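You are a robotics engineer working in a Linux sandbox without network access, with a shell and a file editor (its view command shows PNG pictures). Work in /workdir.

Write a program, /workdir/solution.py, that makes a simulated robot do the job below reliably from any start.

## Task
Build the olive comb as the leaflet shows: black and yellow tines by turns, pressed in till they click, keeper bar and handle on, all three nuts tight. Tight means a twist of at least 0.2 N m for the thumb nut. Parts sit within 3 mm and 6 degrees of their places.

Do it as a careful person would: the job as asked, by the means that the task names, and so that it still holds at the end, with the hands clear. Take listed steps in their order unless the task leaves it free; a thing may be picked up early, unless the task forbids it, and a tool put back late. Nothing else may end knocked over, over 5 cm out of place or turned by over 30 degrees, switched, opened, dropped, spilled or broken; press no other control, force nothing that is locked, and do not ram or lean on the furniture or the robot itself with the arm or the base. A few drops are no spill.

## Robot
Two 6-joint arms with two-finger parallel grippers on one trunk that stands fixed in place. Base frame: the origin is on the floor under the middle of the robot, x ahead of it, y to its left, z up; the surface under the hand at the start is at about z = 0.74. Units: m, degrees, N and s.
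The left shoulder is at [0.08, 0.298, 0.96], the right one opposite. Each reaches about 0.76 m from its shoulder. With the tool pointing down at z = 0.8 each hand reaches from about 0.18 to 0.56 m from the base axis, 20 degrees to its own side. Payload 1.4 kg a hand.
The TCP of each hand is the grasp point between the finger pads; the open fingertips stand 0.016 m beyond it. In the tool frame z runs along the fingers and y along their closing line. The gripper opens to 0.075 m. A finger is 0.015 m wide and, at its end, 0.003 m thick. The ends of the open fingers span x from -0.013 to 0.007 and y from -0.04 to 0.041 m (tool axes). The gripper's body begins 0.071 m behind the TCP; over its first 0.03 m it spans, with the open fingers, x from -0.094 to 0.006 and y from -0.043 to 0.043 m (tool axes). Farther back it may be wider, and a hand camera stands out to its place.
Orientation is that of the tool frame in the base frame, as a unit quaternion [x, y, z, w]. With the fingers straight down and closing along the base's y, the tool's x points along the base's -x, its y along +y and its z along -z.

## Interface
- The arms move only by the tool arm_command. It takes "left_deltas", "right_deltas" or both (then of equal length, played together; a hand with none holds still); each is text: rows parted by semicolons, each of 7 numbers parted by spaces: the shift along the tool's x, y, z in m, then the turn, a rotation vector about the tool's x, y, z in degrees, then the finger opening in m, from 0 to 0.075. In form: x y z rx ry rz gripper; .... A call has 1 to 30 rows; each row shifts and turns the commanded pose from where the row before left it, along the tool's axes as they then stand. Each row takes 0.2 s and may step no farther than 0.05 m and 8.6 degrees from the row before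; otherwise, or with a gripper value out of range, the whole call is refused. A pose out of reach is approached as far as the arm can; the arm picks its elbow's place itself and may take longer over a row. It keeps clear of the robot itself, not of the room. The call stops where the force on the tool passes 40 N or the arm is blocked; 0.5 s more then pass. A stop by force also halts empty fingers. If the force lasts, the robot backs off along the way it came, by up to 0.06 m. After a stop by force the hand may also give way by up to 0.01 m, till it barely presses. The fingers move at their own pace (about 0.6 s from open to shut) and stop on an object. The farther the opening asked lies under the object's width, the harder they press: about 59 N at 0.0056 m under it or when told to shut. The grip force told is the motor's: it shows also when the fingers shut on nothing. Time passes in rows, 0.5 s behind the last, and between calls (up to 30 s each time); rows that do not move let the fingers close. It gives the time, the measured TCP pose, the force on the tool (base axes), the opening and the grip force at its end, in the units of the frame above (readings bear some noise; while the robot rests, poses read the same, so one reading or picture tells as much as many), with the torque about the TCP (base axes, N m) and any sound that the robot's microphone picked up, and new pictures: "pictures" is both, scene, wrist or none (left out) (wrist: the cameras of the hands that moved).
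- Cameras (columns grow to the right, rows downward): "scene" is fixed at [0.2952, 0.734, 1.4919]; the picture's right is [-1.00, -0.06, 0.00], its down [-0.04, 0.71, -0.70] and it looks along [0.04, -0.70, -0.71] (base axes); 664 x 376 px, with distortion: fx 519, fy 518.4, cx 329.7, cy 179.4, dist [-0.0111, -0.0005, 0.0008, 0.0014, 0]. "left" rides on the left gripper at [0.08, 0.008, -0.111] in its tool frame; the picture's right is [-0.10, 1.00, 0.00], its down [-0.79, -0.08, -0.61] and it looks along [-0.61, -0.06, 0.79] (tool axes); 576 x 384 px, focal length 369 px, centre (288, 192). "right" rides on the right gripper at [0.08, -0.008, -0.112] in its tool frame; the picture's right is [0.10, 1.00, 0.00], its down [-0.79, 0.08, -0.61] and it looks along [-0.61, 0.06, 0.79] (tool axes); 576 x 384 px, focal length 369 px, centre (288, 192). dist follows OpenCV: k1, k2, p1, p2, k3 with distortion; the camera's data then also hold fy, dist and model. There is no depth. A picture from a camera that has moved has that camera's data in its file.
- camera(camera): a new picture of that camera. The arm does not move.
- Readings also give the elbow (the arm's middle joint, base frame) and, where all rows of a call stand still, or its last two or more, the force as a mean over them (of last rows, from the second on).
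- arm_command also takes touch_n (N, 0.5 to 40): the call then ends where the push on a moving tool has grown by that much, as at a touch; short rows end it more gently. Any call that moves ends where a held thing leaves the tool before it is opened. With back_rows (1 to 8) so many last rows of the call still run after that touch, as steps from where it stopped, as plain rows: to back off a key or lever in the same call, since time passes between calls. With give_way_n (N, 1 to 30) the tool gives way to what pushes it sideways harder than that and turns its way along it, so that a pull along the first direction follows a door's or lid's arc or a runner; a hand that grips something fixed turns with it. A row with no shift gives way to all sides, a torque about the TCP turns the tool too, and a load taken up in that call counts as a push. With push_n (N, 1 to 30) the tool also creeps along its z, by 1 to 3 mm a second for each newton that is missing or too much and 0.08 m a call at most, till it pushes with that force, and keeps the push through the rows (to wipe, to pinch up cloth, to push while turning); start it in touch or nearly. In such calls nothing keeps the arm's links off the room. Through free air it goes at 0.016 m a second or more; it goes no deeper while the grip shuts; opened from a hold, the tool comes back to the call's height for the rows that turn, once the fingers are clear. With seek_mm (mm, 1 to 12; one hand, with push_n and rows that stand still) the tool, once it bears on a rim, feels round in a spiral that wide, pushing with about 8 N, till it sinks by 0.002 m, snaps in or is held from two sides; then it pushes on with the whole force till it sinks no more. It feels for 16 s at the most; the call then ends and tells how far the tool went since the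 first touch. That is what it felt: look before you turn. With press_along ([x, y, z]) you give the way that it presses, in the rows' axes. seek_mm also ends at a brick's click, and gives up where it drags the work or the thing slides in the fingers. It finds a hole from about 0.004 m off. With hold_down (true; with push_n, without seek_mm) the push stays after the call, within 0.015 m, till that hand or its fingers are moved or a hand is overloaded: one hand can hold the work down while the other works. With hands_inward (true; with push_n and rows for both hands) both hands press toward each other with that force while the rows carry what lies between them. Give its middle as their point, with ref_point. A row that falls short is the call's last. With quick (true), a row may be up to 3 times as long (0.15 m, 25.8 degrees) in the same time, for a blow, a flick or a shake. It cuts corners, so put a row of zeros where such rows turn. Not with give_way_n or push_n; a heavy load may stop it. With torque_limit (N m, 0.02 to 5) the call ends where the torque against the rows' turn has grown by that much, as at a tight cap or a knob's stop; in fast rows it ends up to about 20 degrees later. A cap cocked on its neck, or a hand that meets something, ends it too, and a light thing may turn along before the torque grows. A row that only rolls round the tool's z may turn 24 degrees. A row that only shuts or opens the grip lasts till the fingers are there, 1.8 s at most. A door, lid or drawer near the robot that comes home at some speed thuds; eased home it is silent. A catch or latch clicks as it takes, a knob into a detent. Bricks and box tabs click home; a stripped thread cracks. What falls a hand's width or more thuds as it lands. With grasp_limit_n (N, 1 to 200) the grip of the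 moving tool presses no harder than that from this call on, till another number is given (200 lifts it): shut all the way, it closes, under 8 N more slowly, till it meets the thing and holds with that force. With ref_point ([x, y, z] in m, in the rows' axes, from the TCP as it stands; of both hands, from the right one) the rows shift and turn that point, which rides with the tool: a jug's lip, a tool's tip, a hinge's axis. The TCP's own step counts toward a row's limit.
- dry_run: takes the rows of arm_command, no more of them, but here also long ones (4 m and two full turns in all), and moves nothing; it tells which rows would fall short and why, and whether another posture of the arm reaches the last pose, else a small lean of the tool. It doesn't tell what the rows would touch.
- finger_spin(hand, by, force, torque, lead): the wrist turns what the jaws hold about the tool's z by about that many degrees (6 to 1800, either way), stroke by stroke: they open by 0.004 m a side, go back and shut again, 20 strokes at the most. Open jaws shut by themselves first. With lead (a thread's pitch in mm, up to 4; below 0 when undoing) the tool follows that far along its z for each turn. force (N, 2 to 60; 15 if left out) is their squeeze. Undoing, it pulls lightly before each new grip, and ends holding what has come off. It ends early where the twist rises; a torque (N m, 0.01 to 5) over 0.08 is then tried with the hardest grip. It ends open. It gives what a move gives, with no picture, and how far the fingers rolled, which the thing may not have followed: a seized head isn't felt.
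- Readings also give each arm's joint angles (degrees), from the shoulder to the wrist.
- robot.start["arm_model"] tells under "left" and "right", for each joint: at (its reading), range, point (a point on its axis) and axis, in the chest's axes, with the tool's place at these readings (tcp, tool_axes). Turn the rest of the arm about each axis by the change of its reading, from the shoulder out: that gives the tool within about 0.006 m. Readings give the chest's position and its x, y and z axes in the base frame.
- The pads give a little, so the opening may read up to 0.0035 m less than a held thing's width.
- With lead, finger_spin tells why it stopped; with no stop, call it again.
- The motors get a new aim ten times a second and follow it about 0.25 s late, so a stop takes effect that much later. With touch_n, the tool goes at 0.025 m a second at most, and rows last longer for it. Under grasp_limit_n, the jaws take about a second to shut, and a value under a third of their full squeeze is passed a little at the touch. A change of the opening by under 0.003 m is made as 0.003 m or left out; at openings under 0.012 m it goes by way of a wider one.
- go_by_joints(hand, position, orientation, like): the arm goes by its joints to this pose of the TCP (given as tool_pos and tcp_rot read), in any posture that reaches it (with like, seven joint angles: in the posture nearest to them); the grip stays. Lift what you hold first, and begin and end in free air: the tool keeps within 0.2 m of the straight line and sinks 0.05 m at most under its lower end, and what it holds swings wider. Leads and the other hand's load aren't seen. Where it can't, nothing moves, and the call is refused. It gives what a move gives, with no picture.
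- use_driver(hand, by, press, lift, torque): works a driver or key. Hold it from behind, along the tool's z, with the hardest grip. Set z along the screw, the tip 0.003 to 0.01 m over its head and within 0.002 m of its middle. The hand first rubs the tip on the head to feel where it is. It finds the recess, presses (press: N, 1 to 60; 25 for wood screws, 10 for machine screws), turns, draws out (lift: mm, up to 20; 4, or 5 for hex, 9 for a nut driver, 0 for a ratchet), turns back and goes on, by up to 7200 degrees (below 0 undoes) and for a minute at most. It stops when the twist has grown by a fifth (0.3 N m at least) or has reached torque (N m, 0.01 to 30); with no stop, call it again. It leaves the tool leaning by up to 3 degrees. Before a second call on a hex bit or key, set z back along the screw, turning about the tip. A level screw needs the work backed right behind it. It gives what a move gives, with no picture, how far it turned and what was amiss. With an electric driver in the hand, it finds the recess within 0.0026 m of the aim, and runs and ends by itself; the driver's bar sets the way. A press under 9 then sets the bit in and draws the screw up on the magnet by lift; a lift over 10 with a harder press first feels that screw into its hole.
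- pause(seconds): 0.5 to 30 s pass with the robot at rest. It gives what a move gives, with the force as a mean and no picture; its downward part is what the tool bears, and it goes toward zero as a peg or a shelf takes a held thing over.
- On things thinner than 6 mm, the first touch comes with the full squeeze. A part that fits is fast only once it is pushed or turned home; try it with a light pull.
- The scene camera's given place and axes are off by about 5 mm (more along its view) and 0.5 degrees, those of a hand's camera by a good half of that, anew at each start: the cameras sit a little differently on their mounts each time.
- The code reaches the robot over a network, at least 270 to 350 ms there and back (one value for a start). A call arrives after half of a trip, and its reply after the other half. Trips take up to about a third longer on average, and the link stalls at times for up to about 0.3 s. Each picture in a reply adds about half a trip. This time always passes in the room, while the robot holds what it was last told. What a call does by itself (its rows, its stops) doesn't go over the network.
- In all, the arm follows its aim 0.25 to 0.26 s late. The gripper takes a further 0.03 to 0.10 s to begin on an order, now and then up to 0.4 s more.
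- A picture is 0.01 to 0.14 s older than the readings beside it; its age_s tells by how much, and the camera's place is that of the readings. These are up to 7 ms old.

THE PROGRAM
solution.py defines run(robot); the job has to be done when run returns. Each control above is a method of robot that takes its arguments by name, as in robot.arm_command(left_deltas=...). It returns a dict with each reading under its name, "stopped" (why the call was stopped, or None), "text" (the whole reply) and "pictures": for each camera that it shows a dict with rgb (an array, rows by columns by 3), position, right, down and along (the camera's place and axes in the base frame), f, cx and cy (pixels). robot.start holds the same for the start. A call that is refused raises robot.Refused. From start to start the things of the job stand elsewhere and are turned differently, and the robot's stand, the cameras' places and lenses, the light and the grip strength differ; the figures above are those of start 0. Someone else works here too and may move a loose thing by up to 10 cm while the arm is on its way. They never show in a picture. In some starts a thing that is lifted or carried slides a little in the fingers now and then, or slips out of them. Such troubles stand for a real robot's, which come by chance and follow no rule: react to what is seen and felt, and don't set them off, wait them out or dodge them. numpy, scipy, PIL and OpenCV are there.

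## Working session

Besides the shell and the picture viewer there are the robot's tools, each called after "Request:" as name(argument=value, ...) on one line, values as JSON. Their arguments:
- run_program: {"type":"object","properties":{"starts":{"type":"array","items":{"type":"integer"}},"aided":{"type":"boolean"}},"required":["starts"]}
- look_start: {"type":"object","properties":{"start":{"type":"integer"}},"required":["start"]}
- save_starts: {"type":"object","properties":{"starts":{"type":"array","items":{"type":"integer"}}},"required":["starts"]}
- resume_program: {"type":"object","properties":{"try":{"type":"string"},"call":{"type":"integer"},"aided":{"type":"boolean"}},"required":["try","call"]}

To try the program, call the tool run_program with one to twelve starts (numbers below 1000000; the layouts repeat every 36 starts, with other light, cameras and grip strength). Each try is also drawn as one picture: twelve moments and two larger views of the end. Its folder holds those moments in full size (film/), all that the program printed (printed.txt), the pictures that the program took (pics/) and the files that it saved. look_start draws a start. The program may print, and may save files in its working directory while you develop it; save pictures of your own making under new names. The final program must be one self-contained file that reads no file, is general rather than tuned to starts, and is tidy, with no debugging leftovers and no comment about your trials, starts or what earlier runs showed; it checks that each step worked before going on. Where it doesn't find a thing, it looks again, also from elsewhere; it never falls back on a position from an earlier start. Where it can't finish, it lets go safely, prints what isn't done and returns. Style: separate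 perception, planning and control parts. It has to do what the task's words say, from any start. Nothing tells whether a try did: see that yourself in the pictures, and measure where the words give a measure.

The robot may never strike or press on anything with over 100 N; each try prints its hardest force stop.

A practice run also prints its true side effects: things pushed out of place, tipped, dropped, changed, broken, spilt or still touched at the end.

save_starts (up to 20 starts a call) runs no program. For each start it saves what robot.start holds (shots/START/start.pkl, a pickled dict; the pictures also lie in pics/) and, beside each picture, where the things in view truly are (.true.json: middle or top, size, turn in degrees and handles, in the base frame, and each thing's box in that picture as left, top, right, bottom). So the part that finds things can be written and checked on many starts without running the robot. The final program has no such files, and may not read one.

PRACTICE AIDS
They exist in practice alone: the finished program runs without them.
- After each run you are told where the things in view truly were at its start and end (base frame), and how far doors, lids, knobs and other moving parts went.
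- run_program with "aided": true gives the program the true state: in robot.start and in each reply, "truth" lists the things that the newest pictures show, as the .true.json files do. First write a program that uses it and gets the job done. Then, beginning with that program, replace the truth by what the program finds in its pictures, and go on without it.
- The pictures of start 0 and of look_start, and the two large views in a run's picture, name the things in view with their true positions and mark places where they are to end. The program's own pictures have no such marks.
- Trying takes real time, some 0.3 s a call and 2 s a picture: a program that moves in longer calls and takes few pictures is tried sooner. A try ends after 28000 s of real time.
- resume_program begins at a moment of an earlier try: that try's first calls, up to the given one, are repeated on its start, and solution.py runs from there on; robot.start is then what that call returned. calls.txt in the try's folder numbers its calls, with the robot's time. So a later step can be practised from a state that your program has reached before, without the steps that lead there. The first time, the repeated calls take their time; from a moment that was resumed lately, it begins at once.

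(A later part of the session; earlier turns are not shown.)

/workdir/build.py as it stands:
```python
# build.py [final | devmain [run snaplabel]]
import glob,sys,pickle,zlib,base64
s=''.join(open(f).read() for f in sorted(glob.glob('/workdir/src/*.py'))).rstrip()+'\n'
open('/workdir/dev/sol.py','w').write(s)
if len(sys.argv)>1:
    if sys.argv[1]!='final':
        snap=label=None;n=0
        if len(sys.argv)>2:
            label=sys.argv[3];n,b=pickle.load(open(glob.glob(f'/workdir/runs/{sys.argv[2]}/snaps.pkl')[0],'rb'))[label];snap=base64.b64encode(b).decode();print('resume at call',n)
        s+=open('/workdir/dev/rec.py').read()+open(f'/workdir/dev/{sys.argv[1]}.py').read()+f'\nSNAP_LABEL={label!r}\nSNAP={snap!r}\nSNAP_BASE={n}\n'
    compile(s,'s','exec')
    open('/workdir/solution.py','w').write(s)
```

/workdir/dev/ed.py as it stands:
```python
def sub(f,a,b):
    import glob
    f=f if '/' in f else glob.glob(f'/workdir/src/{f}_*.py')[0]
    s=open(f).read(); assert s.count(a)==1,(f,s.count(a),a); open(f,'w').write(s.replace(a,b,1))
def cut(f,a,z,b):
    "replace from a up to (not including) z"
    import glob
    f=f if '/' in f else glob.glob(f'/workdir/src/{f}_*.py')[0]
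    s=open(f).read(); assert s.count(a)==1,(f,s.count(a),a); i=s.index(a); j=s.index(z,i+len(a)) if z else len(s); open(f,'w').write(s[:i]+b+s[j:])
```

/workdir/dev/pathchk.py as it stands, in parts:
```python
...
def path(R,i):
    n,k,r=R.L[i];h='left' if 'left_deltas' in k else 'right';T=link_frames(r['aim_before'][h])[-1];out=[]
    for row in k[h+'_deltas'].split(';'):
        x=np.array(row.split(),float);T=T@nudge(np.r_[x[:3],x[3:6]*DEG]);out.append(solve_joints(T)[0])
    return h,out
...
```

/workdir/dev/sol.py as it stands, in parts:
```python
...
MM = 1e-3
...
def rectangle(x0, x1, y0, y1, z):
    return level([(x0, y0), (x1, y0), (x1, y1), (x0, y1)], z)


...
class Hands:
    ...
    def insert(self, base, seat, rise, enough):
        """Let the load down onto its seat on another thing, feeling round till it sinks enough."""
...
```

```bash
cd /workdir && cat src/g_job.py
```

```text
# =============================================================================================
# Job: looking for things
# =============================================================================================

SEARCH_SPOTS = np.array(level([(0.3, -0.28), (0.5, -0.45), (0.5, -0.12), (0.3, 0.28), (0.5, 0.4),
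                               (0.5, 0.12), (0.3, 0), (0.68, -0.25), (0.3, -0.55)], TABLE_Z))
BACK_OF_TABLE = np.array(level([(0.8, -0.15), (0.8, 0.2)], TABLE_Z + 0.1))


class Lookout:
    """Moves the cameras to find things."""

    def __init__(self, world, arms):
        self.world, self.arms = world, arms

    def survey(self, start):
        """Find all things, and what the cameras and the arms' readings are off by."""
        world, arms = self.world, self.arms
        world.start_over()
        for side in SIDES:
            over_table = shift(0.35, ARM_BASE[side][1, 3], 0.97) @ leaning(0, 0)
            arms.travel(side, over_table, alone=False)
            world.mount[side] = fit_mount(side, [(arms.view(side), world.gap[side])])
            arms.park(side)
        for name in ("head", "bar", "handle", "rack", *NUTS):
            world.put(name, np.eye(4))
        for colour, slots in RACK_SLOTS.items():
            for tine, slot in zip((t for t in TINES if TINES[t] == colour), slots):
                world.put(tine, slot, spread(0.2, 0.1, 0.5, 0), "rack")
        scenes = [arms.view("scene"), arms.view("scene", start)]
        world.put("head", [*candidates(world, scenes, "head", WORK_AREA), on_table(0.4, 0, 0)][0])
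        find_leaflet(world, scenes)
        self.find("head", scenes, "right")
        self.calibrate("right", "head", (50, -50))
        right = self.overviews(SEARCH_SPOTS[:3])
        for name in (*NUTS, "handle", "bar"):
            self.find(name, scenes[:1] + right, "right")
        left = self.overviews(SEARCH_SPOTS[3:5])
        self.find("rack", scenes[:1] + left, "left")
        self.calibrate("left", "rack", (50, -50))
        self.link_arms()
        if not find_leaflet(world, scenes):
            find_leaflet(world, self.overviews(BACK_OF_TABLE))
        find_table(world, scenes[:1] + right + left)

    def overviews(self, spots):
        return list(filter(None, [self.view_of(spot, 0.42) for spot in spots]))

    def calibrate(self, side, name, rolls):
        """Look at a thing from several sides, which shows what the arm's readings are off by."""
        for roll in rolls:
            self.spot(side, name, self.world.pose(name), 0.3, roll * DEG)

    def link_arms(self):
        """Let the arms look at the head by turns, which ties together what the two of them see."""
        world, head = self.world, self.world.pose("head")
        view = self.view_of(head[:3, 3], 0.3, "left")
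        if not (view and recognise(world, view, "head", head, unmoved=True)):
            raise Lost("head")
        self.calibrate("left", "head", [-50])
        view = self.view_of(head[:3, 3], 0.3, "right")
        if not (view and track(world, view, "head")):
            raise Lost("head")

    def view_of(self, point, distance, side=None, roll=0.0):
        """A view of a point from a hand's camera, or None."""
        side = side or next(filter(self.world.held, SIDES), nearer_side(point))
        tool = viewpoint(self.world, side, point, distance, roll)
        if tool is None:
            return None
        self.arms.travel(side, tool)
        return self.arms.view(side)

    def spot(self, side, name, middle, distance, roll=0.0):
        """A view towards a pose in which a thing was made out, or None."""
        world, view = self.world, self.view_of(middle[:3, 3], distance, side, roll)
        if view and (track(world, view, name) or recognise(world, view, name, world.pose(name))):
            return view
        return None

    def searching_views(self, first):
        yield first
        for side in itertools.filterfalse(self.world.held, SIDES):
            self.arms.park(side)
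        yield [self.arms.view("scene")]
        for spot in SEARCH_SPOTS:
            yield [self.view_of(spot, 0.4, roll=25 * DEG)]

    def find(self, name, first, side=None):
        """Search for a thing in some first views and then all over, and make sure from near."""
        for views in self.searching_views(first):
            for place in candidates(self.world, filter(None, views), name, WORK_AREA)[:2]:
                near = self.view_of(place[:3, 3], 0.32, side)
                if near and recognise(self.world, near, name, place):
                    return
        raise Lost(name)

    def find_again(self, name, side=None):
        world, before = self.world, self.world.pose(name)
        view = self.view_of(before[:3, 3], 0.36, side)
        if not (view and (recognise(world, view, name, before) or track(world, view, name))):
            self.find(name, [view], side)

    def review(self, side, point):
        """Make sure that no loose part has been moved from round about a point."""
        view = self.view_of(point, 0.33, side)
        for name in self.world.loose_parts() if view else ():
            if track(self.world, view, name) is False:
                raise Lost(name)

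    def glance(self, side, name):
        """Look at a thing, and at what the hand holds, from where the hand is.

        Tells whether the thing showed well.
        """
        view = self.arms.view(side)
        if self.world.held(side):
            track(self.world, view, self.world.held(side))
        before = self.world.pose(name)
        seen = track(self.world, view, name)
        if seen is False or displacement(name, before, self.world.pose(name)) > 14 * MM:
            raise Lost(name)
        return seen

    def make_sure(self, side, name):
        """Glance at a thing; if that leaves doubt, look at it from a better place."""
        before = self.world.pose(name)
        if not self.glance(side, name):
            self.find_again(name, side)
            if displacement(name, before, self.world.pose(name)) > 14 * MM:
                raise Lost(name)

    def sits(self, side, step):
        """Whether a part shows on its seat."""
        for roll in (0, 50 * DEG, -50 * DEG):
            view = self.spot(side, "head", self.world.pose(step.name), 0.24, roll)
            height = view and height_over_seat(self.world, view, step.name, step.seat)
            if height is not None and height < 3 * MM:
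                return True
        return False


# =============================================================================================
# Job: handling things
# =============================================================================================

CARRY_Z = TABLE_Z + 15 * MM
HOVER = 5 * MM
FEELING = [shift(radius * MM * np.cos(2.4 * i), radius * MM * np.sin(2.4 * i))
           for i, radius in enumerate([0, 0, 0, *np.linspace(0.8, 2.6, 9)])]
STIRRING = [shift(radius * MM * np.cos(4.5 * radius), radius * MM * np.sin(4.5 * radius))
            for radius in 4 * np.sqrt(np.linspace(0, 1, 30))]
LIGHT_PUSH = 4


class Hands:
    """Takes things, one at a time, and puts them where they should go."""

    def __init__(self, world, arms, lookout):
        self.world, self.arms, self.lookout = world, arms, lookout
        self.side, self.grip, self.origin = "left", None, None
        self.intent = np.eye(4)     # the tool pose that the last move was for

    @property
    def load(self):
        return self.world.held(self.side)

    @property
    def leading_point(self):
        """The point of the load that has to find its seat, in the tool's frame."""
        return (self.world.place[self.load] @ shift(y=HANDLE_HOLE * (self.load == "handle")))[:3, 3]

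    def reach_for(self, side, name, hold, opening, back):
        """Bring the open fingers round a thing, guided by the hand's camera."""
        world, arms, base = self.world, self.arms, self.world.parent[name] or name
        self.intent = world.pose(name) @ hold
        least = TABLE_Z if length(arms.miss(side, world.pose(name))) < 50 * MM else TRAVEL_Z
        arms.travel(side, stand_off(world, side, world.pose(name) @ hold, back), least)
        self.lookout.make_sure(side, base)
        self.side, arms.opening[side] = side, opening
        arms.travel(side, world.pose(name) @ hold, TABLE_Z)
        if base != "head":
            self.lookout.glance(side, base)
        if length(arms.miss(side, world.pose(name) @ hold) * [1, 1, 0.7]) > 7 * MM:
            raise Lost(base)
        arms.settle(side, world.pose(name) @ hold, 1.2 * MM)

    def take(self, name, choice):
        """Grip a thing as planned."""
        world, arms, grips = self.world, self.arms, GRIPS[name]
        side, grip, turned = SIDES[choice[0]], choice[1], grips.turns[choice[2]]
        hold, width, base = grips.tools[grip, 0], grips.widths[grip], world.parent[name] or name
        self.reach_for(side, name, turned @ hold, width + TAKING, 70 * MM)
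        arms.set_fingers(side, 0)
        world.jostle(base, TOUCHED)
        if abs(world.gap[side] - width + MM) > 3 * MM:
            arms.set_fingers(side, width + TAKING)
            raise Lost(base)
        self.grip, self.origin = grip, (world.parent[name], world.place[name])
        world.put(name, world.pose(name) @ turned)
        world.clasp(name, side, hold, GRIPPED)

    def best_turn(self, place, rise):
        """Of the turns that leave the load alike, the one that suits the hand at a place."""
        costs = costs_at(self.world, self.load, place, LEAVING, rise)
        choice = cheapest(costs[SIDES.index(self.side), self.grip])
        if not choice:
            raise Trouble(f"the place of the {self.load} is out of reach")
        return GRIPS[self.load].turns[choice]

    def set_down(self, place):
        """Lay the load on the table."""
        tool = place @ self.best_turn(place, 0.0) @ inverse(self.world.place[self.load])
        self.arms.travel(self.side, shift(z=HOVER) @ tool, CARRY_Z)
        self.arms.glide(self.side, shift(z=-MM) @ tool, 6 * MM, free=False)
        self.let_go(None, place)

    def insert(self, base, seat, rise, enough):
        """Let the load down onto its seat on another thing, feeling round till it sinks enough."""
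        world, arms, side, name = self.world, self.arms, self.side, self.load
        seat = seat @ self.best_turn(world.pose(base) @ seat, rise)

        def tool(height):
            return shift(z=height) @ world.pose(base) @ seat @ inverse(world.place[name])

        def sink(aside):
            """Lower the load till it meets something; returns how far above its seat that is."""
            for height in [*np.arange(rise - 10 * MM, 8 * MM, -22 * MM), -MM]:
                if arms.miss(side, tool(0))[2] > height:
                    arms.glide(side, aside @ tool(height), 6 * MM, free=False)
                if arms.miss(side, tool(0))[2] > height + 5 * MM:
                    break
            return arms.miss(side, tool(0))[2]

        self.intent = tool(0)
        for count, aside in enumerate(FEELING):
            if count % 4 == 0:
                offsets = (25 * MM, 45 * MM) if name == "bar" else (55 * MM, 0)
                arms.travel(side, stand_off(world, side, tool(rise + HOVER), *offsets), CARRY_Z)
                self.lookout.make_sure(side, base)
                arms.travel(side, tool(rise + HOVER), CARRY_Z)
                arms.settle(side, tool(rise + HOVER), 2 * MM, self.leading_point)
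            self.lookout.glance(side, base)
            arms.settle(side, aside @ tool(rise + HOVER), 0.8 * MM, self.leading_point)
            above = sink(aside)
            if above > enough and name == "handle":
                arms.bear_down(side, STIRRING @ tool(above), world.pose(side)[:3, 3], LIGHT_PUSH)
                world.jostle(base, 2 * TOUCHED)
                above = sink(aside)
            if above < enough:
                return
            world.jostle(base, TOUCHED / 2)
            arms.glide(side, aside @ tool(rise + HOVER))
        raise Trouble(f"the {name} does not go onto its seat")

    def let_go(self, base, place):
        """Open the fingers, and note where the load now is."""
        world, name = self.world, self.load
        world.put(name, place, SEATED if base else np.zeros(6), base)
        world.jostle(base or name, TOUCHED if base else NUDGED)
        self.arms.set_fingers(self.side, GRIPS[name].widths[self.grip] + LEAVING)

    def put_back(self):
        base, place = self.origin
        if base:
            self.insert(base, place, TINE_PEG, 5 * MM)
            self.let_go(base, place)
        else:
            self.set_down(place)

    def move(self, name, place):
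        """Take a thing to another place on the table."""
        choice = plan_grip(self.world, name, place)
        if not choice:
            raise Trouble(f"the {name} cannot be moved")
        self.lookout.review(SIDES[choice[0]], place[:3, 3])
        self.take(name, choice)
        self.set_down(place)
        self.lookout.find_again(name, self.side)

    def slide(self, name, side, hold, opening, way):
        """Bear lightly on a thing's top, and take it along the table."""
        world, arms = self.world, self.arms
        self.reach_for(side, name, shift(z=HOVER) @ hold, opening, 50 * MM)
        start = world.pose(name)
        tools = between(start, way @ start, np.linspace(-0.35, 1.2, 20).clip(0, 1)) @ hold
        arms.glide(side, tools[0], free=False)
        arms.bear_down(side, tools, start[:3, 3], LIGHT_PUSH * ramp(np.arange(len(tools)), -1, 2))
        arms.glide(side, shift(z=HOVER) @ tools[-1])
        world.place[name] = way @ start
        world.jostle(name, NUDGED)
        self.lookout.find_again(name, side)

    def bring_within_reach(self, name):
        """If no hand can grip a loose part, slide it, or take away what lies before it."""
        for _ in range(3):
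            if can_take(self.world, name):
                break
            if sliding := plan_slide(self.world, name):
                self.slide(name, *sliding)
            elif clearing := plan_clearing(self.world, name):
                self.move(*clearing)


# =============================================================================================
# Job: turning a nut
# =============================================================================================

THREAD = 6.5 * MM       # a nut rests on its stud this far above its seat, till it is turned
SNUG, TIGHT = 0.15, 0.36    # N m as they are read, which is with the joints' friction
HOLD_DOWN = 25          # keeps the comb from turning along on the table
FOOTING = 18 * MM       # it does so better if it bears this much nearer to the head's middle


class NutRunner:
    """Runs a nut down its stud, stroke by stroke, and tightens it."""

    def __init__(self, hands, step):
        self.world, self.arms, self.hands, self.step = hands.world, hands.arms, hands, step
        self.side = self.hold = self.span = None

    @property
    def nut(self):
        return self.world.pose(self.step.name)

    @property
    def height(self):
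        return self.world.place[self.step.name][2, 3] - self.step.seat[2, 3]

    def tools(self, angles):
        return [self.nut @ turn(z=-angle) @ self.hold for angle in angles]

    def bear(self, angles, forces, **options):
        inward = -np.sign(self.step.seat[0, 3]) * self.world.pose("head")[:3, 0]
        return self.arms.bear_down(self.side, self.tools(angles),
                                   self.nut[:3, 3] + FOOTING * inward, forces, **options)

    def aim(self):
        plan = plan_stroke(self.world, self.step.name, self.world.pose("head") @ self.step.seat)
        if not plan:
            raise Trouble(f"the {self.step.name} cannot be turned where it is")
        self.side, self.hold, self.span = plan
        self.hands.reach_for(self.side, self.step.name, self.hold, NUT_WIDTH + LEAVING, 55 * MM)

    def grip(self, firm):
        self.arms.set_fingers(self.side, 0, FULL_GRIP if firm else 15)
        if abs(self.world.gap[self.side] - NUT_WIDTH + MM) > 3 * MM:
            self.arms.set_fingers(self.side, NUT_WIDTH + LEAVING)
            raise Lost("head")
        if firm:
            self.bear([0] * 4, np.linspace(6, HOLD_DOWN, 4))

    def release(self, bearing_down, drift):
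        """Let go of the nut, and note how far it has gone down and the head may have turned."""
        world, name = self.world, self.step.name
        angle = -yaw_of(inverse(self.nut) @ world.pose(self.side) @ inverse(self.hold))
        if bearing_down:
            self.bear([angle - 2 * DEG] * 4, np.linspace(HOLD_DOWN, 0, 4))
        self.arms.set_fingers(self.side, NUT_WIDTH + LEAVING)
        sunk = min(PITCH * angle / (2 * np.pi), self.height)
        world.place[name] = shift(z=-sunk) @ world.place[name]
        world.loosen_about("head", self.nut, spread(1.5, 0, 0, drift))

    def stroke(self):
        """Grip the nut, turn it and let it go. Tells whether it became snug."""
        firm = self.height < 1.4 * PITCH
        self.grip(firm)
        angles = np.arange(self.span, DEG, -15 * DEG)[::-1]
        free = self.bear(angles, HOLD_DOWN * firm, torque_limit=SNUG)
        snug = "torque" in (self.arms.reply["stopped"] or "")
        self.release(firm and free, 0.6 if free else 5)
        if not free and not snug:
            raise Trouble(f"the {self.side} arm was stopped as it turned the {self.step.name}")
        return snug

    def run_down(self):
        turned = 0.0
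        for strokes in itertools.count():
            if strokes % 4 == 0:
                self.aim()
            else:
                back = self.tools(np.arange(0, self.span - DEG, 15 * DEG)[::-1])
                self.arms.follow(self.side, self.world.joints_for(self.side, np.array(back))[0],
                                 quick=True)
            if self.stroke():
                return
            turned += self.span
            if turned / (2 * np.pi) > 1.6 * THREAD / PITCH:
                raise Trouble(f"the {self.step.name} does not take the thread")

    def wring(self):
        """Turn the snug nut on, little by little. Tells whether it came to bear enough twist."""
        self.aim()
        self.grip(firm=True)
        twists = []
        for angle in np.arange(4, 50, 4) * DEG:
            self.bear([angle], HOLD_DOWN)
            twists.append(self.arms.twist(self.side, self.nut[:3, 3]))
            if len(twists) > 6 and np.mean(twists[-4:]) >= TIGHT:
                break
        self.release(True, 5)
        return np.mean(twists[-4:]) >= TIGHT

    def tighten(self):
        for _ in range(3):
            self.run_down()
            if self.wring():
                return
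        raise Trouble(f"the {self.step.name} does not get tight")


# =============================================================================================
# Job: the steps
# =============================================================================================

SURVEYS, TRIES = 3, 12


class Job:
    def __init__(self, robot):
        self.start = robot.start
        self.world = World(robot.start["pictures"]["scene"])
        self.arms = Arms(robot, self.world)
        self.lookout = Lookout(self.world, self.arms)
        self.hands = Hands(self.world, self.arms, self.lookout)
        self.steps = None
        self.arranged = 0       # the number of next steps for which the things are well placed

    def build(self):
        self.look_round()
        while self.steps:
            self.persist(self.steps[0])
            self.steps.pop(0)

    def look_round(self):
        for _ in range(SURVEYS):
            try:
                self.lookout.survey(self.start)
                self.steps = leaflet_steps(self.world)
                return
            except Trouble as new:
                trouble = new
        raise trouble

    def persist(self, step):
        """Do a step; after trouble, set right what can be set right and go on with it."""
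        trouble = None
        for _ in range(TRIES):
            try:
                if isinstance(trouble, Lost):
                    self.lookout.find_again(trouble.name)
                elif trouble and self.hands.load:
                    self.hands.put_back()
                return self.do(step)
            except Trouble as new:
                trouble, self.arranged = new, 0
                self.world.mishaps.append(self.hands.intent)
        raise trouble

    def arrange(self):
        for name in self.world.loose_parts():
            self.hands.bring_within_reach(name)
        moves, served = plan_arrangement(self.world, self.steps)
        for name, place in moves:
            self.hands.move(name, place)
        self.arranged = served

    def do(self, step):
        if self.arranged <= 0 and not self.hands.load:
            self.arrange()
        if self.world.parent[step.name] != "head":
            self.fit(step)
        if step.name in NUTS:
            NutRunner(self.hands, step).tighten()
            self.arranged = 0       # the head has crept while the nut was turned
        if step.name not in TINES and not self.lookout.sits(self.hands.side, step):
            raise Trouble(f"the {step.name} does not sit on its seat")
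        self.arranged -= 1

    def fit(self, step):
        world, arms, hands, name = self.world, self.arms, self.hands, step.name
        if hands.load not in (None, name):
            hands.put_back()
        if not hands.load:
            choice = plan_grip(world, name, world.pose("head") @ step.seat, step.rise)
            if not choice:
                raise Trouble(f"the {name} or its seat is out of reach")
            hands.take(name, choice)
        clicks = arms.clicks
        hands.insert("head", step.seat, step.rise, step.enough)
        for force in (22, 29, 36) if name in TINES else ():
            if arms.clicks == clicks:
                arms.press(hands.side, world.pose(name)[:3, 3], force)
        if name in TINES and arms.clicks == clicks:
            raise Trouble(f"the {name} does not click")
        hands.let_go("head", shift(z=THREAD * (name in NUTS)) @ step.seat)

    def withdraw(self):
        """Let go of what is still held, and take the hands clear."""
        with contextlib.suppress(Trouble):
            if self.hands.load:
                self.hands.put_back()
        for side in SIDES:
            with contextlib.suppress(Trouble):
                if self.world.held(side):
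                    self.arms.touch_down(side)
                    self.hands.let_go(None, self.world.pose(self.hands.load))
                self.arms.park(side)


def run(robot):
    job = Job(robot)
    try:
        job.build()
    except (Trouble, robot.Refused) as trouble:
        undone = ", ".join(step.name for step in job.steps) if job.steps else "the whole comb"
        print(f"Stopped because {trouble}. Not done: {undone}.")
    job.withdraw()
```

```bash
cd /workdir && cat src/f_control.py && grep -n "hide_fingers" -A32 src/c_perception.py | head -80
```

```text
# =============================================================================================
# Control
# =============================================================================================

STIFFNESS = np.array([80, 80, 80, 40, 10, 10.0])    # N m per radian that a joint is off its aim
FULL_GRIP = 200


class Lead:
    """Learns how far each joint's aim has to be ahead of the posture that is wanted: by a bias that
    wanders, and by the joint's friction, the way that it last moved."""

    def __init__(self):
        self.way = np.zeros(6)
        self.terms = np.tile([0.0, 1.0], (6, 1))
        self.covariance = np.tile(np.diag([0.5 * DEG, 0.5])**2, (6, 1, 1))

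    def factors(self, joints):
        friction = np.array([0.12, 0.05 + 0.035 * abs(sag_loads(joints)[0]), 0.15, 0.1, 0.15, 0.2])
        return np.c_[np.ones(6), self.way * friction * DEG]

    def aims(self, now, path):
        out = []
        for joints in path:
            moving = abs(joints - now) > 0.04 * DEG
            self.way = np.where(moving, np.sign(joints - now), self.way)
            now = np.where(moving, joints, now)
            out.append(joints + (self.terms * self.factors(joints)).sum(1))
        return out

    def doubt(self, angle):
        self.covariance[:, 0, 0] += angle**2

    def learn(self, wanted, reached):
        factors = self.factors(wanted)
        shared = np.einsum("nij,nj->ni", self.covariance, factors)
        gain = shared / ((shared * factors).sum(1, keepdims=True) + (0.08 * DEG)**2)
        self.covariance -= gain[:, :, None] * shared[:, None]
        self.terms = np.clip(self.terms + gain * np.clip(wanted - reached, -DEG, DEG)[:, None],
                             [-3 * DEG, 0], [3 * DEG, 3])


def rows_through(aims, quick):
    """The shifts and turns that lead from aim to aim, none of them longer than a row may be."""
    rows = []
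    for start, end in itertools.pairwise(link_frames(joints)[-1] for joints in aims):
        step = inverse(start) @ end
        size = max(length(step[:3, 3]) / 0.049, length(rotation_vector(step)) / (8.55 * DEG))
        tools = between(start, end, np.linspace(0, 1, int(size / (3 if quick else 1)) + 2))
        steps = inverse(tools[:-1]) @ tools[1:]
        rows += list(np.c_[steps[:, :3, 3], rotation_vector(steps) / DEG])
    return rows


class Arms:
    """Turns joint paths into rows, and hands the readings on to the world."""

    def __init__(self, robot, world):
        self.robot, self.world = robot, world
        self.reply = None
        self.take_readings(robot.start)
        self.aim = dict(world.joints)
        self.lead = {side: Lead() for side in SIDES}
        self.opening = dict.fromkeys(SIDES, OPEN)
        self.clicks = 0

    def take_readings(self, reply):
        self.reply = reply
        for side in SIDES:
            angles = np.delete(reply[f"{side}_joint angles"], 2)
            coarse = link_frames((angles - READING_ZEROS) * READING_SIGNS[side] * DEG)[-1]
            rotation = Rotation.from_quat(reply[f"{side}_tcp_rot"]).as_matrix() + coarse[:3, :3]
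            tool = from_axes(rotation.T, reply[f"{side}_tool_pos"])
            self.world.read_arm(side, solve_joints(inverse(ARM_BASE[side]) @ tool)[0],
                                reply[f"{side}_finger_gap"])

    def view(self, camera, reply=None):
        view = View(camera, (reply or self.robot.camera(camera=camera))["pictures"][camera])
        if camera in SIDES:
            mount, load = self.world.mount[camera], self.world.held(camera)
            view.hide_fingers(mount, self.world.gap[camera])
            if load:
                view.cover(SHAPES[load], inverse(mount) @ self.world.place[load])
        view.classify(self.world.eye(camera))
        return view

    def play(self, side, aims, **options):
        """Send an arm through these aims. Tells whether nothing stopped it."""
        rows = rows_through([self.aim[side], *aims], options.get("quick"))
        for first in range(0, len(rows), 30):
            text = "; ".join(" ".join(f"{value:.6f}" for value in (*row, self.opening[side]))
                             for row in rows[first:first + 30])
            self.take_readings(self.robot.arm_command(**{f"{side}_deltas": text}, **options))
            self.clicks += any(sound in self.reply["text"] for sound in ("snap", "click"))
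            if self.reply["stopped"] or "out of reach" in self.reply["text"]:
                self.aim[side] = self.world.joints[side]
                self.lead[side].terms[:, 0] = 0
                self.lead[side].doubt(0.5 * DEG)
                self.mind_load(side)
                return False
        self.aim[side] = aims[-1]
        self.mind_load(side)
        return True

    def mind_load(self, side):
        name = self.world.held(side)
        if name and self.world.gap[side] < 0.5 * GRIPS[name].widths.min():
            x, y, _ = self.world.pose(name)[:3, 3]
            self.world.put(name, on_table(x, y, 0) @ LYING[name])
            raise Lost(name)

    def follow(self, side, path, free=True, **options):
        """Play a path. If it ends in free air, learn from the miss."""
        start, lead = self.world.joints[side], self.lead[side]
        lead.doubt((0.06 + 0.4 * length(path[-1] - start)) * DEG)
        arrived = self.play(side, lead.aims(start, path), **options)
        if arrived and free:
            lead.learn(path[-1], self.world.joints[side])
        return arrived

    def check(self, side, goal):
        lowest = apply(goal, self.world.shape(side).corners)[:, 2].min()
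        if lowest < TABLE_Z - 6 * MM or not in_reach(self.world, side, goal, 0):
            raise Trouble(f"the {side} arm cannot go where it should")

    def park(self, side):
        if length(self.world.pose(side)[:3, 3] - parking(side)[:3, 3]) > 60 * MM:
            self.travel(side, parking(side), alone=False)

    def travel(self, side, goal, least=TRAVEL_Z, alone=True):
        """Go over the things to a pose, no lower than a height, with the other arm out of the way."""
        self.check(side, goal)
        if alone:
            self.park(OTHER[side])
        path = [self.world.joints[side]]
        for leg, stride in zip(travel_path(self.world, side, goal, least), (24, 38, 16)):
            if abs(leg[-1] - path[-1]).max() > 0.02 * DEG:
                path += list(paced(np.vstack([path[-1], leg]), stride * MM))
        if not self.follow(side, path[1:] or path):
            raise Trouble(f"the {side} arm was stopped on its way")

    def glide(self, side, goal, stride=8 * MM, **options):
        """Move the tool in a straight line."""
        self.check(side, goal)
        path = straight_path(self.world, side, self.world.pose(side), goal)
        return self.follow(side, paced(np.vstack([self.world.joints[side], path]), stride), **options)

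    def miss(self, side, goal, point=np.zeros(3)):
        """How far a point that rides with the tool is from where it would be at a goal."""
        return (apply(self.world.pose(side), point[None]) - apply(goal, point[None]))[0]

    def settle(self, side, goal, within, point=np.zeros(3)):
        """Bring the tool to a pose, till a point that rides with it is where it should be."""
        for _ in range(5):
            if length(self.miss(side, goal, point) * [1, 1, 0.4]) < within:
                break
            self.glide(side, goal)

    def touch_down(self, side):
        """Let the tool sink till it, or what it holds, meets something."""
        tool = self.world.pose(side)
        self.glide(side, shift(z=TABLE_Z + 22 * MM - tool[2, 3]) @ tool, free=False, touch_n=6)

    def set_fingers(self, side, opening, squeeze=FULL_GRIP):
        self.opening[side] = opening
        self.lead[side].doubt(0.2 * DEG)        # the load may change
        self.play(side, [self.aim[side]] * 2, grasp_limit_n=squeeze)

    def leverage(self, side, joints, point):
        """How far the aim has to be ahead for each newton of a push down at a point."""
        twists, down = joint_twists(self.world.arm_frames(side, joints)), np.array([0, 0, -1.0])
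        return twists.T @ np.r_[down, np.cross(point, down)] / STIFFNESS

    def press(self, side, point, force):
        """Push straight down at a point and ease off again."""
        ahead = force * self.leverage(side, self.world.joints[side], point)
        shares = (0.15, 0.3, 0.45, 0.6, 0.75, 0.9, 1, 1, 1, 0.75, 0.5, 0.25, 0.1, 0)
        self.play(side, [self.aim[side] + share * ahead for share in shares])

    def bear_down(self, side, tools, point, forces, **options):
        """Go through tool poses, and push down at a point with one force, or one for each."""
        path = self.world.joints_for(side, np.array(tools))[0]
        forces = np.broadcast_to(forces, len(path))
        aims = self.lead[side].aims(self.world.joints[side], path)
        return self.play(side, [aim + force * self.leverage(side, joints, point)
                                for aim, joints, force in zip(aims, path, forces)], **options)

    def twist(self, side, point):
        """The torque (N m) that the hand puts on what it holds, clockwise round a point."""
        lever = self.world.pose(side)[:3, 3] - point
        return (self.reply[f"{side}_ft_torque"]
                + np.cross(lever, self.reply[f"{side}_contact_force"]))[2]
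49:    def hide_fingers(self, mount, gap):
50-        finger = np.vstack([[0.006, 0.033, -0.075], FINGER_OUTLINE, [-0.075, 0.002, -0.065]])
51-        slides = np.array(rectangle(7, -200, -100, 100, -61)) * MM
52-        for polygon in (*((finger + [0, gap / 2, 0]) * [1, s, 1] for s in (1, -1)), slides):
53-            self.paint(self.hidden, apply(inverse(mount), polygon))
54-        self.hidden = cv2.dilate(self.hidden, np.ones((7, 7), np.uint8))
55-        self.covered |= self.hidden
56-
57-    def cover(self, shape, in_camera):
58-        for solid in shape.solids:
59-            corners = apply(in_camera, solid.corners)
60-            rim = cv2.convexHull(self.pixels(corners).astype(np.float32), returnPoints=False)
61-            self.paint(self.covered, corners[rim.ravel()])
62-
63-    def classify(self, eye):
64-        """Balance the colours on the table's top, and work out the map of each look."""
65-        self.eye = eye
66-        spots = np.array(grid(np.arange(0.3, 0.75, 0.01), np.arange(-0.55, 0.45, 0.01), [TABLE_Z]))
67-        pixels = self.pixels(apply(inverse(eye), spots))
68-        pixels = pixels[self.shows(pixels)].astype(int)
69-        seen = self.rgb[pixels[:, 1], pixels[:, 0]]
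70-        if len(seen) < 100:
71-            seen = self.rgb[::6, ::6].reshape(-1, 3)
72-        pale = (seen.max(1) > 85) & (seen.max(1) < 248) & (seen.min(1) > 0.5 * seen.max(1))
73-        self.colour = self.rgb / np.maximum(np.median(seen[pale] if pale.any() else seen, 0), 1)
74-        red, green, blue = cv2.split(self.colour)
75-        total, top = red + green + blue + 0.15, self.colour.max(2)
76-        redness, yellowness = (red - green) / total, (green - blue) / total
77-        self.maps = {
78-            ORANGE: ramp(redness, 0.08, 0.28),
79-            GREEN: ramp(-redness, 0.03, 0.17),
80-            YELLOW: ramp(yellowness, 0.14, 0.3) * ramp(redness, 0.2, 0.12),
81-            BLACK: ramp(top, 0.75, 0.3),
```

```bash
cd /workdir && export OMP_NUM_THREADS=1 && cat dev/t_mask.py && grep -n "def rectangle" -A6 src/*.py
```

```text
from rp import *
ims=[]
for s,i in ((37,522),(40,564),(44,613),(38,496)):
    R=Run(f'015_start{s}');w,v=R.view(i);v.cover(SHAPES['handle'],inverse(w.mount[v.camera])@w.place['handle'])
    b=w.place['handle'];w.loosen_about('handle',w.pose(v.camera),SLID);print(track(w,v,'handle'),(inverse(b)@w.place['handle'])[:3,3]*1e3,recognise(w.fork(),v,'head',w.pose('head')))
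    a=overlay(w,v,['handle'],1,f'{s}:{i}');a[v.hidden>0,0]=160;a[(v.covered>v.hidden),1]//=2;ims.append(a)
show(ims,2,1)
src/b_shapes.py:152:def rectangle(x0, x1, y0, y1, z):
src/b_shapes.py-153-    return level([(x0, y0), (x1, y0), (x1, y1), (x0, y1)], z)
src/b_shapes.py-154-
src/b_shapes.py-155-
src/b_shapes.py-156-def circle(x, y, z, radius):
src/b_shapes.py-157-    angles = np.arange(12) * 30 * DEG
src/b_shapes.py-158-    radius = radius * 1.015         # as wide, on average, as the true circle
```

```bash
cd /workdir && export OMP_NUM_THREADS=1 && cat > /tmp/e.py <<'EOF'
import sys; sys.path.insert(0,'dev')
from ed import *
sub('c','''        slides = np.array(rectangle(7, -200, -100, 100, -61)) * MM
''','''        slides = np.array(rectangle(0.007, -0.2, -0.058 - gap / 2, 0.058 + gap / 2, -0.062))
''')
EOF
python /tmp/e.py && python build.py x7 && cd dev && python t_mask.py
```

```text
True [ 0.01 -0.58  0.05] False
True [-0.01 -1.22  0.34] False
True [-0.08 -2.03  1.16] False
True [ 0.08 -1.26 -0.3 ] True
```

View /workdir/v/a.png

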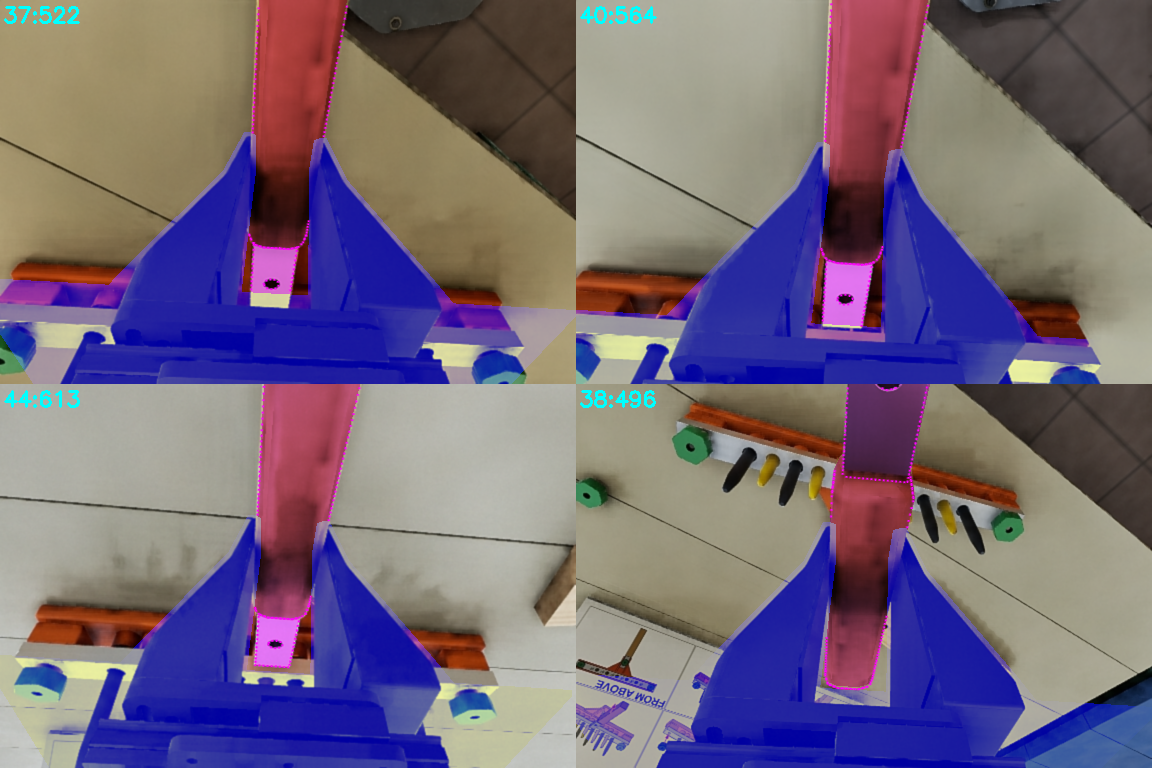

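```bash
cd /workdir && export OMP_NUM_THREADS=1 && cat > /tmp/e.py <<'EOF'
import sys; sys.path.insert(0,'dev')
from ed import *
sub('c','''-0.058 - gap / 2, 0.058 + gap / 2, -0.062))''','''-0.05, 0.05, -0.062))''')
EOF
python /tmp/e.py && python build.py x7
```

```text
(no output)
```

Request:
run_program(starts=[70,54,60,47,63,59], aided=true)

```text
start 70: the program ran to its end; ended at 1238 s after 463 calls; force stops 0; side effects: comb keeper is still touched; picture: runs/018_start70/film.png
truly, at the start (base frame, m): comb head middle [0.592, 0.082, 0.767], turned 92.0 degrees; keeper bar middle [0.345, -0.212, 0.746], turned 102.0 degrees; comb handle middle [0.461, -0.092, 0.753], turned -12.0 degrees; long tine middle [0.474, 0.373, 0.794], turned -89.0 degrees; long tine middle [0.475, 0.337, 0.794], turned -89.0 degrees; long tine middle [0.476, 0.301, 0.794], turned -89.0 degrees; long tine middle [0.477, 0.265, 0.794], turned -89.0 degrees; long tine middle [0.478, 0.229, 0.794], turned -89.0 degrees; long tine middle [0.478, 0.193, 0.794], turned -89.0 degrees; short tine middle [0.427, 0.354, 0.783], turned -89.0 degrees; short tine middle [0.428, 0.318, 0.783], turned -89.0 degrees; short tine middle [0.428, 0.282, 0.783], turned -89.0 degrees; short tine middle [0.429, 0.246, 0.783], turned -89.0 degrees; short tine middle [0.43, 0.21, 0.783], turned -89.0 degrees; thumb nut middle [0.613, -0.125, 0.748], turned 58.0 degrees; thumb nut middle [0.77, -0.214, 0.748], turned 87.0 degrees
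truly, at the end (base frame, m): comb handle middle [0.461, -0.092, 0.753], turned -12.0 degrees; long tine middle [0.474, 0.373, 0.794], turned -89.0 degrees; long tine middle [0.475, 0.337, 0.794], turned -89.0 degrees; long tine middle [0.476, 0.301, 0.794], turned -89.0 degrees; long tine middle [0.477, 0.265, 0.794], turned -89.0 degrees; long tine middle [0.478, 0.229, 0.794], turned -89.0 degrees; long tine middle [0.478, 0.193, 0.794], turned -89.0 degrees; short tine middle [0.427, 0.354, 0.783], turned -89.0 degrees; short tine middle [0.428, 0.318, 0.783], turned -89.0 degrees; short tine middle [0.428, 0.282, 0.783], turned -89.0 degrees; short tine middle [0.429, 0.246, 0.783], turned -89.0 degrees; short tine middle [0.43, 0.21, 0.783], turned -89.0 degrees; thumb nut middle [0.77, -0.214, 0.748], turned 87.0 degrees; thumb nut middle [0.596, -0.305, 0.748], turned -24.0 degrees; tine board middle [0.452, 0.283, 0.748], turned -89.0 degrees
GAVE UP the head is not where it was

start 54: the program ran to its end; ended at 1375 s after 571 calls; force stops 0; side effects: none; picture: runs/018_start54/film.png
truly, at the start (base frame, m): comb head middle [0.68, 0.13, 0.767], turned 95.0 degrees; keeper bar middle [0.423, -0.311, 0.746], turned 92.0 degrees; comb handle middle [0.605, -0.188, 0.753], turned 3.0 degrees; long tine middle [0.567, 0.23, 0.794], turned -124.0 degrees; long tine middle [0.547, 0.2, 0.794], turned -124.0 degrees; long tine middle [0.528, 0.17, 0.794], turned -124.0 degrees; long tine middle [0.508, 0.14, 0.794], turned -124.0 degrees; long tine middle [0.488, 0.11, 0.794], turned -124.0 degrees; long tine middle [0.468, 0.08, 0.794], turned -124.0 degrees; short tine middle [0.517, 0.241, 0.783], turned -124.0 degrees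; short tine middle [0.498, 0.211, 0.783], turned -124.0 degrees; short tine middle [0.478, 0.181, 0.783], turned -124.0 degrees; short tine middle [0.458, 0.151, 0.783], turned -124.0 degrees; short tine middle [0.438, 0.121, 0.783], turned -124.0 degrees; thumb nut middle [0.532, -0.193, 0.748], turned -74.0 degrees; thumb nut middle [0.714, -0.31, 0.748], turned -15.0 degrees
truly, at the end (base frame, m): comb head middle [0.562, 0.355, 0.767], turned 145.0 degrees; keeper bar middle [0.543, 0.327, 0.774], turned -35.0 degrees; comb handle middle [0.619, 0.432, 0.753], turned 143.0 degrees; long tine middle [0.534, 0.215, 0.794], turned -121.0 degrees; long tine middle [0.516, 0.184, 0.794], turned -121.0 degrees; long tine middle [0.498, 0.153, 0.794], turned -121.0 degrees; long tine middle [0.48, 0.122, 0.794], turned -121.0 degrees; long tine middle [0.462, 0.091, 0.794], turned -121.0 degrees; long tine middle [0.443, 0.06, 0.794], turned -121.0 degrees; short tine middle [0.485, 0.224, 0.783], turned -123.0 degrees; short tine middle [0.467, 0.193, 0.783], turned -123.0 degrees; short tine middle [0.448, 0.162, 0.783], turned -122.0 degrees; short tine middle [0.43, 0.131, 0.783], turned -121.0 degrees; short tine middle [0.411, 0.1, 0.783], turned -121.0 degrees; thumb nut middle [0.426, 0.41, 0.789], turned -20.0 degrees; thumb nut middle [0.714, -0.31, 0.748], turned -15.0 degrees
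done

start 60: the program ran to its end; ended at 1092 s after 464 calls; force stops 0; side effects: none; picture: runs/018_start60/film.png
truly, at the start (base frame, m): comb head middle [0.595, -0.034, 0.767], turned 161.0 degrees; keeper bar middle [0.446, -0.312, 0.746], turned -68.0 degrees; comb handle middle [0.613, -0.247, 0.753], turned 169.0 degrees; long tine middle [0.465, 0.303, 0.794], turned -72.0 degrees; long tine middle [0.476, 0.269, 0.794], turned -72.0 degrees; long tine middle [0.487, 0.235, 0.794], turned -72.0 degrees; long tine middle [0.498, 0.2, 0.794], turned -72.0 degrees; long tine middle [0.508, 0.166, 0.794], turned -72.0 degrees; long tine middle [0.519, 0.132, 0.794], turned -72.0 degrees; short tine middle [0.425, 0.272, 0.783], turned -72.0 degrees; short tine middle [0.435, 0.237, 0.783], turned -72.0 degrees; short tine middle [0.446, 0.203, 0.783], turned -72.0 degrees; short tine middle [0.457, 0.169, 0.783], turned -72.0 degrees; short tine middle [0.468, 0.134, 0.783], turned -72.0 degrees; thumb nut middle [0.734, -0.355, 0.748], turned 102.0 degrees; thumb nut middle [0.616, -0.381, 0.748], turned -143.0 degrees
truly, at the end (base frame, m): comb head middle [0.412, -0.218, 0.767], turned 74.0 degrees; keeper bar middle [0.38, -0.208, 0.774], turned -106.0 degrees; comb handle middle [0.505, -0.245, 0.753], turned 73.0 degrees; long tine middle [0.465, 0.303, 0.794], turned -72.0 degrees; long tine middle [0.476, 0.269, 0.794], turned -72.0 degrees; long tine middle [0.487, 0.235, 0.794], turned -72.0 degrees; long tine middle [0.498, 0.2, 0.794], turned -72.0 degrees; long tine middle [0.508, 0.166, 0.794], turned -72.0 degrees; long tine middle [0.519, 0.132, 0.794], turned -72.0 degrees; short tine middle [0.425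, 0.272, 0.783], turned -72.0 degrees; short tine middle [0.435, 0.237, 0.783], turned -72.0 degrees; short tine middle [0.446, 0.203, 0.783], turned -72.0 degrees; short tine middle [0.457, 0.169, 0.783], turned -72.0 degrees; short tine middle [0.468, 0.134, 0.783], turned -72.0 degrees; thumb nut middle [0.734, -0.355, 0.748], turned 102.0 degrees; thumb nut middle [0.42, -0.071, 0.789], turned 169.0 degrees
done

start 47: the program ran to its end; ended at 1170 s after 520 calls; force stops 0; side effects: none; picture: runs/018_start47/film.png
truly, at the start (base frame, m): comb head middle [0.423, -0.053, 0.767], turned -100.0 degrees; keeper bar middle [0.239, -0.279, 0.746], turned -103.0 degrees; comb handle middle [0.339, -0.355, 0.753], turned 169.0 degrees; long tine middle [0.497, 0.35, 0.794], turned -119.0 degrees; long tine middle [0.48, 0.318, 0.794], turned -119.0 degrees; long tine middle [0.462, 0.287, 0.794], turned -119.0 degrees; long tine middle [0.444, 0.255, 0.794], turned -119.0 degrees; long tine middle [0.427, 0.224, 0.794], turned -119.0 degrees; long tine middle [0.409, 0.193, 0.794], turned -119.0 degrees; short tine middle [0.447, 0.357, 0.783], turned -119.0 degrees; short tine middle [0.429, 0.326, 0.783], turned -119.0 degrees; short tine middle [0.411, 0.295, 0.783], turned -119.0 degrees; short tine middle [0.394, 0.263, 0.783], turned -119.0 degrees; short tine middle [0.376, 0.232, 0.783], turned -119.0 degrees; thumb nut middle [0.514, -0.32, 0.748], turned 20.0 degrees; thumb nut middle [0.536, -0.395, 0.748], turned 138.0 degrees
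truly, at the end (base frame, m): comb head middle [0.392, -0.073, 0.767], turned -153.0 degrees; keeper bar middle [0.407, -0.103, 0.774], turned -153.0 degrees; comb handle middle [0.347, 0.011, 0.753], turned -152.0 degrees; long tine middle [0.497, 0.35, 0.794], turned -119.0 degrees; long tine middle [0.48, 0.318, 0.794], turned -119.0 degrees; long tine middle [0.462, 0.287, 0.794], turned -119.0 degrees; long tine middle [0.444, 0.255, 0.794], turned -119.0 degrees; long tine middle [0.427, 0.224, 0.794], turned -119.0 degrees; long tine middle [0.409, 0.193, 0.794], turned -119.0 degrees; short tine middle [0.447, 0.357, 0.783], turned -119.0 degrees; short tine middle [0.429, 0.326, 0.783], turned -119.0 degrees; short tine middle [0.411, 0.295, 0.783], turned -119.0 degrees; short tine middle [0.394, 0.263, 0.783], turned -119.0 degrees; short tine middle [0.376, 0.232, 0.783], turned -119.0 degrees; thumb nut middle [0.28, -0.169, 0.789], turned 107.0 degrees; thumb nut middle [0.536, -0.395, 0.748], turned 138.0 degrees
done

start 63: the program ran to its end; ended at 778 s after 329 calls; force stops 0; side effects: none; picture: runs/018_start63/film.png
truly, at the start (base frame, m): comb head middle [0.405, 0.119, 0.767], turned 176.0 degrees; keeper bar middle [0.239, -0.129, 0.746], turned -78.0 degrees; comb handle middle [0.333, -0.054, 0.753], turned -174.0 degrees; long tine middle [0.499, 0.462, 0.794], turned -111.0 degrees; long tine middle [0.485, 0.429, 0.794], turned -111.0 degrees; long tine middle [0.472, 0.395, 0.794], turned -111.0 degrees; long tine middle [0.459, 0.362, 0.794], turned -111.0 degrees; long tine middle [0.446, 0.328, 0.794], turned -111.0 degrees; long tine middle [0.433, 0.295, 0.794], turned -111.0 degrees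; short tine middle [0.447, 0.463, 0.783], turned -111.0 degrees; short tine middle [0.434, 0.43, 0.783], turned -111.0 degrees; short tine middle [0.421, 0.396, 0.783], turned -111.0 degrees; short tine middle [0.408, 0.362, 0.783], turned -111.0 degrees; short tine middle [0.395, 0.329, 0.783], turned -111.0 degrees; thumb nut middle [0.563, -0.148, 0.748], turned 12.0 degrees; thumb nut middle [0.457, -0.13, 0.748], turned -1.0 degrees
truly, at the end (base frame, m): comb head middle [0.322, 0.054, 0.767], turned 90.0 degrees; keeper bar middle [0.288, 0.054, 0.774], turned -90.0 degrees; comb handle middle [0.255, -0.062, 0.753], turned 180.0 degrees; long tine middle [0.499, 0.462, 0.794], turned -111.0 degrees; long tine middle [0.485, 0.429, 0.794], turned -111.0 degrees; long tine middle [0.472, 0.395, 0.794], turned -111.0 degrees; long tine middle [0.459, 0.362, 0.794], turned -111.0 degrees; long tine middle [0.446, 0.328, 0.794], turned -111.0 degrees; long tine middle [0.433, 0.295, 0.794], turned -111.0 degrees; short tine middle [0.447, 0.463, 0.783], turned -111.0 degrees; short tine middle [0.434, 0.43, 0.783], turned -111.0 degrees; short tine middle [0.421, 0.396, 0.783], turned -111.0 degrees; short tine middle [0.408, 0.362, 0.783], turned -111.0 degrees; short tine middle [0.395, 0.329, 0.783], turned -111.0 degrees; thumb nut middle [0.563, -0.148, 0.748], turned 12.0 degrees; thumb nut middle [0.288, 0.197, 0.789], turned -50.0 degrees
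GAVE UP the handle cannot be brought to its place

start 59: the program ran to its end; ended at 1326 s after 499 calls; force stops 0; side effects: comb head on the floor; comb keeper on the floor; picture: runs/018_start59/film.png
truly, at the start (base frame, m): comb head middle [0.641, -0.003, 0.767], turned 93.0 degrees; keeper bar middle [0.461, -0.255, 0.746], turned -92.0 degrees; comb handle middle [0.534, -0.274, 0.753], turned 6.0 degrees; long tine middle [0.466, 0.276, 0.794], turned -77.0 degrees; long tine middle [0.474, 0.241, 0.794], turned -77.0 degrees; long tine middle [0.482, 0.206, 0.794], turned -77.0 degrees; long tine middle [0.49, 0.171, 0.794], turned -77.0 degrees; long tine middle [0.498, 0.136, 0.794], turned -77.0 degrees; long tine middle [0.506, 0.101, 0.794], turned -77.0 degrees; short tine middle [0.423, 0.248, 0.783], turned -77.0 degrees; short tine middle [0.431, 0.213, 0.783], turned -77.0 degrees; short tine middle [0.439, 0.178, 0.783], turned -77.0 degrees; short tine middle [0.447, 0.143, 0.783], turned -77.0 degrees; short tine middle [0.456, 0.108, 0.783], turned -77.0 degrees; thumb nut middle [0.68, -0.233, 0.748], turned 49.0 degrees; thumb nut middle [0.645, -0.293, 0.748], turned -92.0 degrees
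truly, at the end (base frame, m): comb head middle [0.292, 0.014, 0.028], turned -120.0 degrees; keeper bar middle [0.256, 0.073, 0.044], turned 59.0 degrees; comb handle middle [0.534, -0.274, 0.753], turned 6.0 degrees; long tine middle [0.466, 0.276, 0.794], turned -77.0 degrees; long tine middle [0.474, 0.241, 0.794], turned -77.0 degrees; long tine middle [0.482, 0.206, 0.794], turned -77.0 degrees; long tine middle [0.49, 0.171, 0.794], turned -77.0 degrees; long tine middle [0.498, 0.136, 0.794], turned -77.0 degrees; long tine middle [0.506, 0.101, 0.794], turned -77.0 degrees; short tine middle [0.423, 0.248, 0.783], turned -77.0 degrees; short tine middle [0.431, 0.213, 0.783], turned -77.0 degrees; short tine middle [0.439, 0.178, 0.783], turned -77.0 degrees; short tine middle [0.447, 0.143, 0.783], turned -77.0 degrees; short tine middle [0.456, 0.108, 0.783], turned -77.0 degrees; thumb nut middle [0.188, -0.087, 0.061], turned -136.0 degrees; thumb nut middle [0.645, -0.293, 0.748], turned -92.0 degrees
GAVE UP the head is not where it was
```

```bash
cd /workdir && cat dev/tr.sh dev/lg.sh; sh dev/tr.sh 018; ls runs/018_start59; grep -h BODY runs/018_start*/log.txt | cut -c1-170
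```

```text
#!/bin/bash
# tr.sh RUNPREFIX : troubles per start
for d in /workdir/runs/$1*; do echo "== $(basename $d)"; awk '/SNAP [a-z]/ && !/SNAP trouble/ {s=$4" "$5" "$6} /TROUBLE|GAVE|Error/ {print s": "$0}' $d/out.txt | sed "s/TROUBLE the //; s/is not where it was/LOST/; s/'//g" | cut -c1-170; done
#!/bin/bash
# lg.sh RUN from to : log lines between calls
awk -v a=$2 -v b=$3 '{n=substr($1,2)+0} n>=a && n<=b' /workdir/runs/$1/out.txt | sed 's/bias.*F/F/; s/  */ /g' | cut -c1-${4:-170}
== 018_start47
bar  : [121 295] bar LOST [arrange, bring_within_reach, slide, find_again, find]
== 018_start54
handle  : [318 804] handle LOST [arrange, move, take, reach_for, make_sure, glance]
== 018_start59
nut 3 : [264 632] nut 3 does not sit on its seat []
nut 3 : [266 644] head LOST [tighten, run_down, aim, reach_for, make_sure, glance]
nut 3 : [487 1325] GAVE UP the head LOST
== 018_start60
bar  : [78 214] nut 2 LOST [arrange, move, take, reach_for]
== 018_start63
handle  : [314 739] handle LOST [arrange, move, take, reach_for, make_sure]
handle  : [316 742] handle cannot be brought to its place [arrange, plan_arrangement, plan_arrangement]
handle  : [316 742] handle cannot be brought to its place [arrange, plan_arrangement, plan_arrangement]
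handle  : [316 742] handle cannot be brought to its place [arrange, plan_arrangement, plan_arrangement]
handle  : [316 742] handle cannot be brought to its place [arrange, plan_arrangement, plan_arrangement]
handle  : [316 742] handle cannot be brought to its place [arrange, plan_arrangement, plan_arrangement]
handle  : [316 742] handle cannot be brought to its place [arrange, plan_arrangement, plan_arrangement]
handle  : [316 742] handle cannot be brought to its place [arrange, plan_arrangement, plan_arrangement]
handle  : [316 742] handle cannot be brought to its place [arrange, plan_arrangement, plan_arrangement]
handle  : [316 742] handle cannot be brought to its place [arrange, plan_arrangement, plan_arrangement]
handle  : [316 742] handle cannot be brought to its place [arrange, plan_arrangement, plan_arrangement]
handle  : [316 742] handle cannot be brought to its place [arrange, plan_arrangement, plan_arrangement]
handle  : [316 742] GAVE UP the handle cannot be brought to its place
== 018_start70
nut 2 : [100 257] nut 2 LOST [fit, take, reach_for, make_sure, glance]
nut 2 : [251 616] nut 2 does not sit on its seat []
nut 2 : [253 628] head LOST [tighten, run_down, aim, reach_for, make_sure, glance]
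nut 2 : [451 1238] GAVE UP the head LOST
calls.txt
film
film.png
log.pkl
out.txt
pics
printed.txt
snaps.pkl
solution.pygrep: runs/018_start*/log.txt: No such file or directory
```

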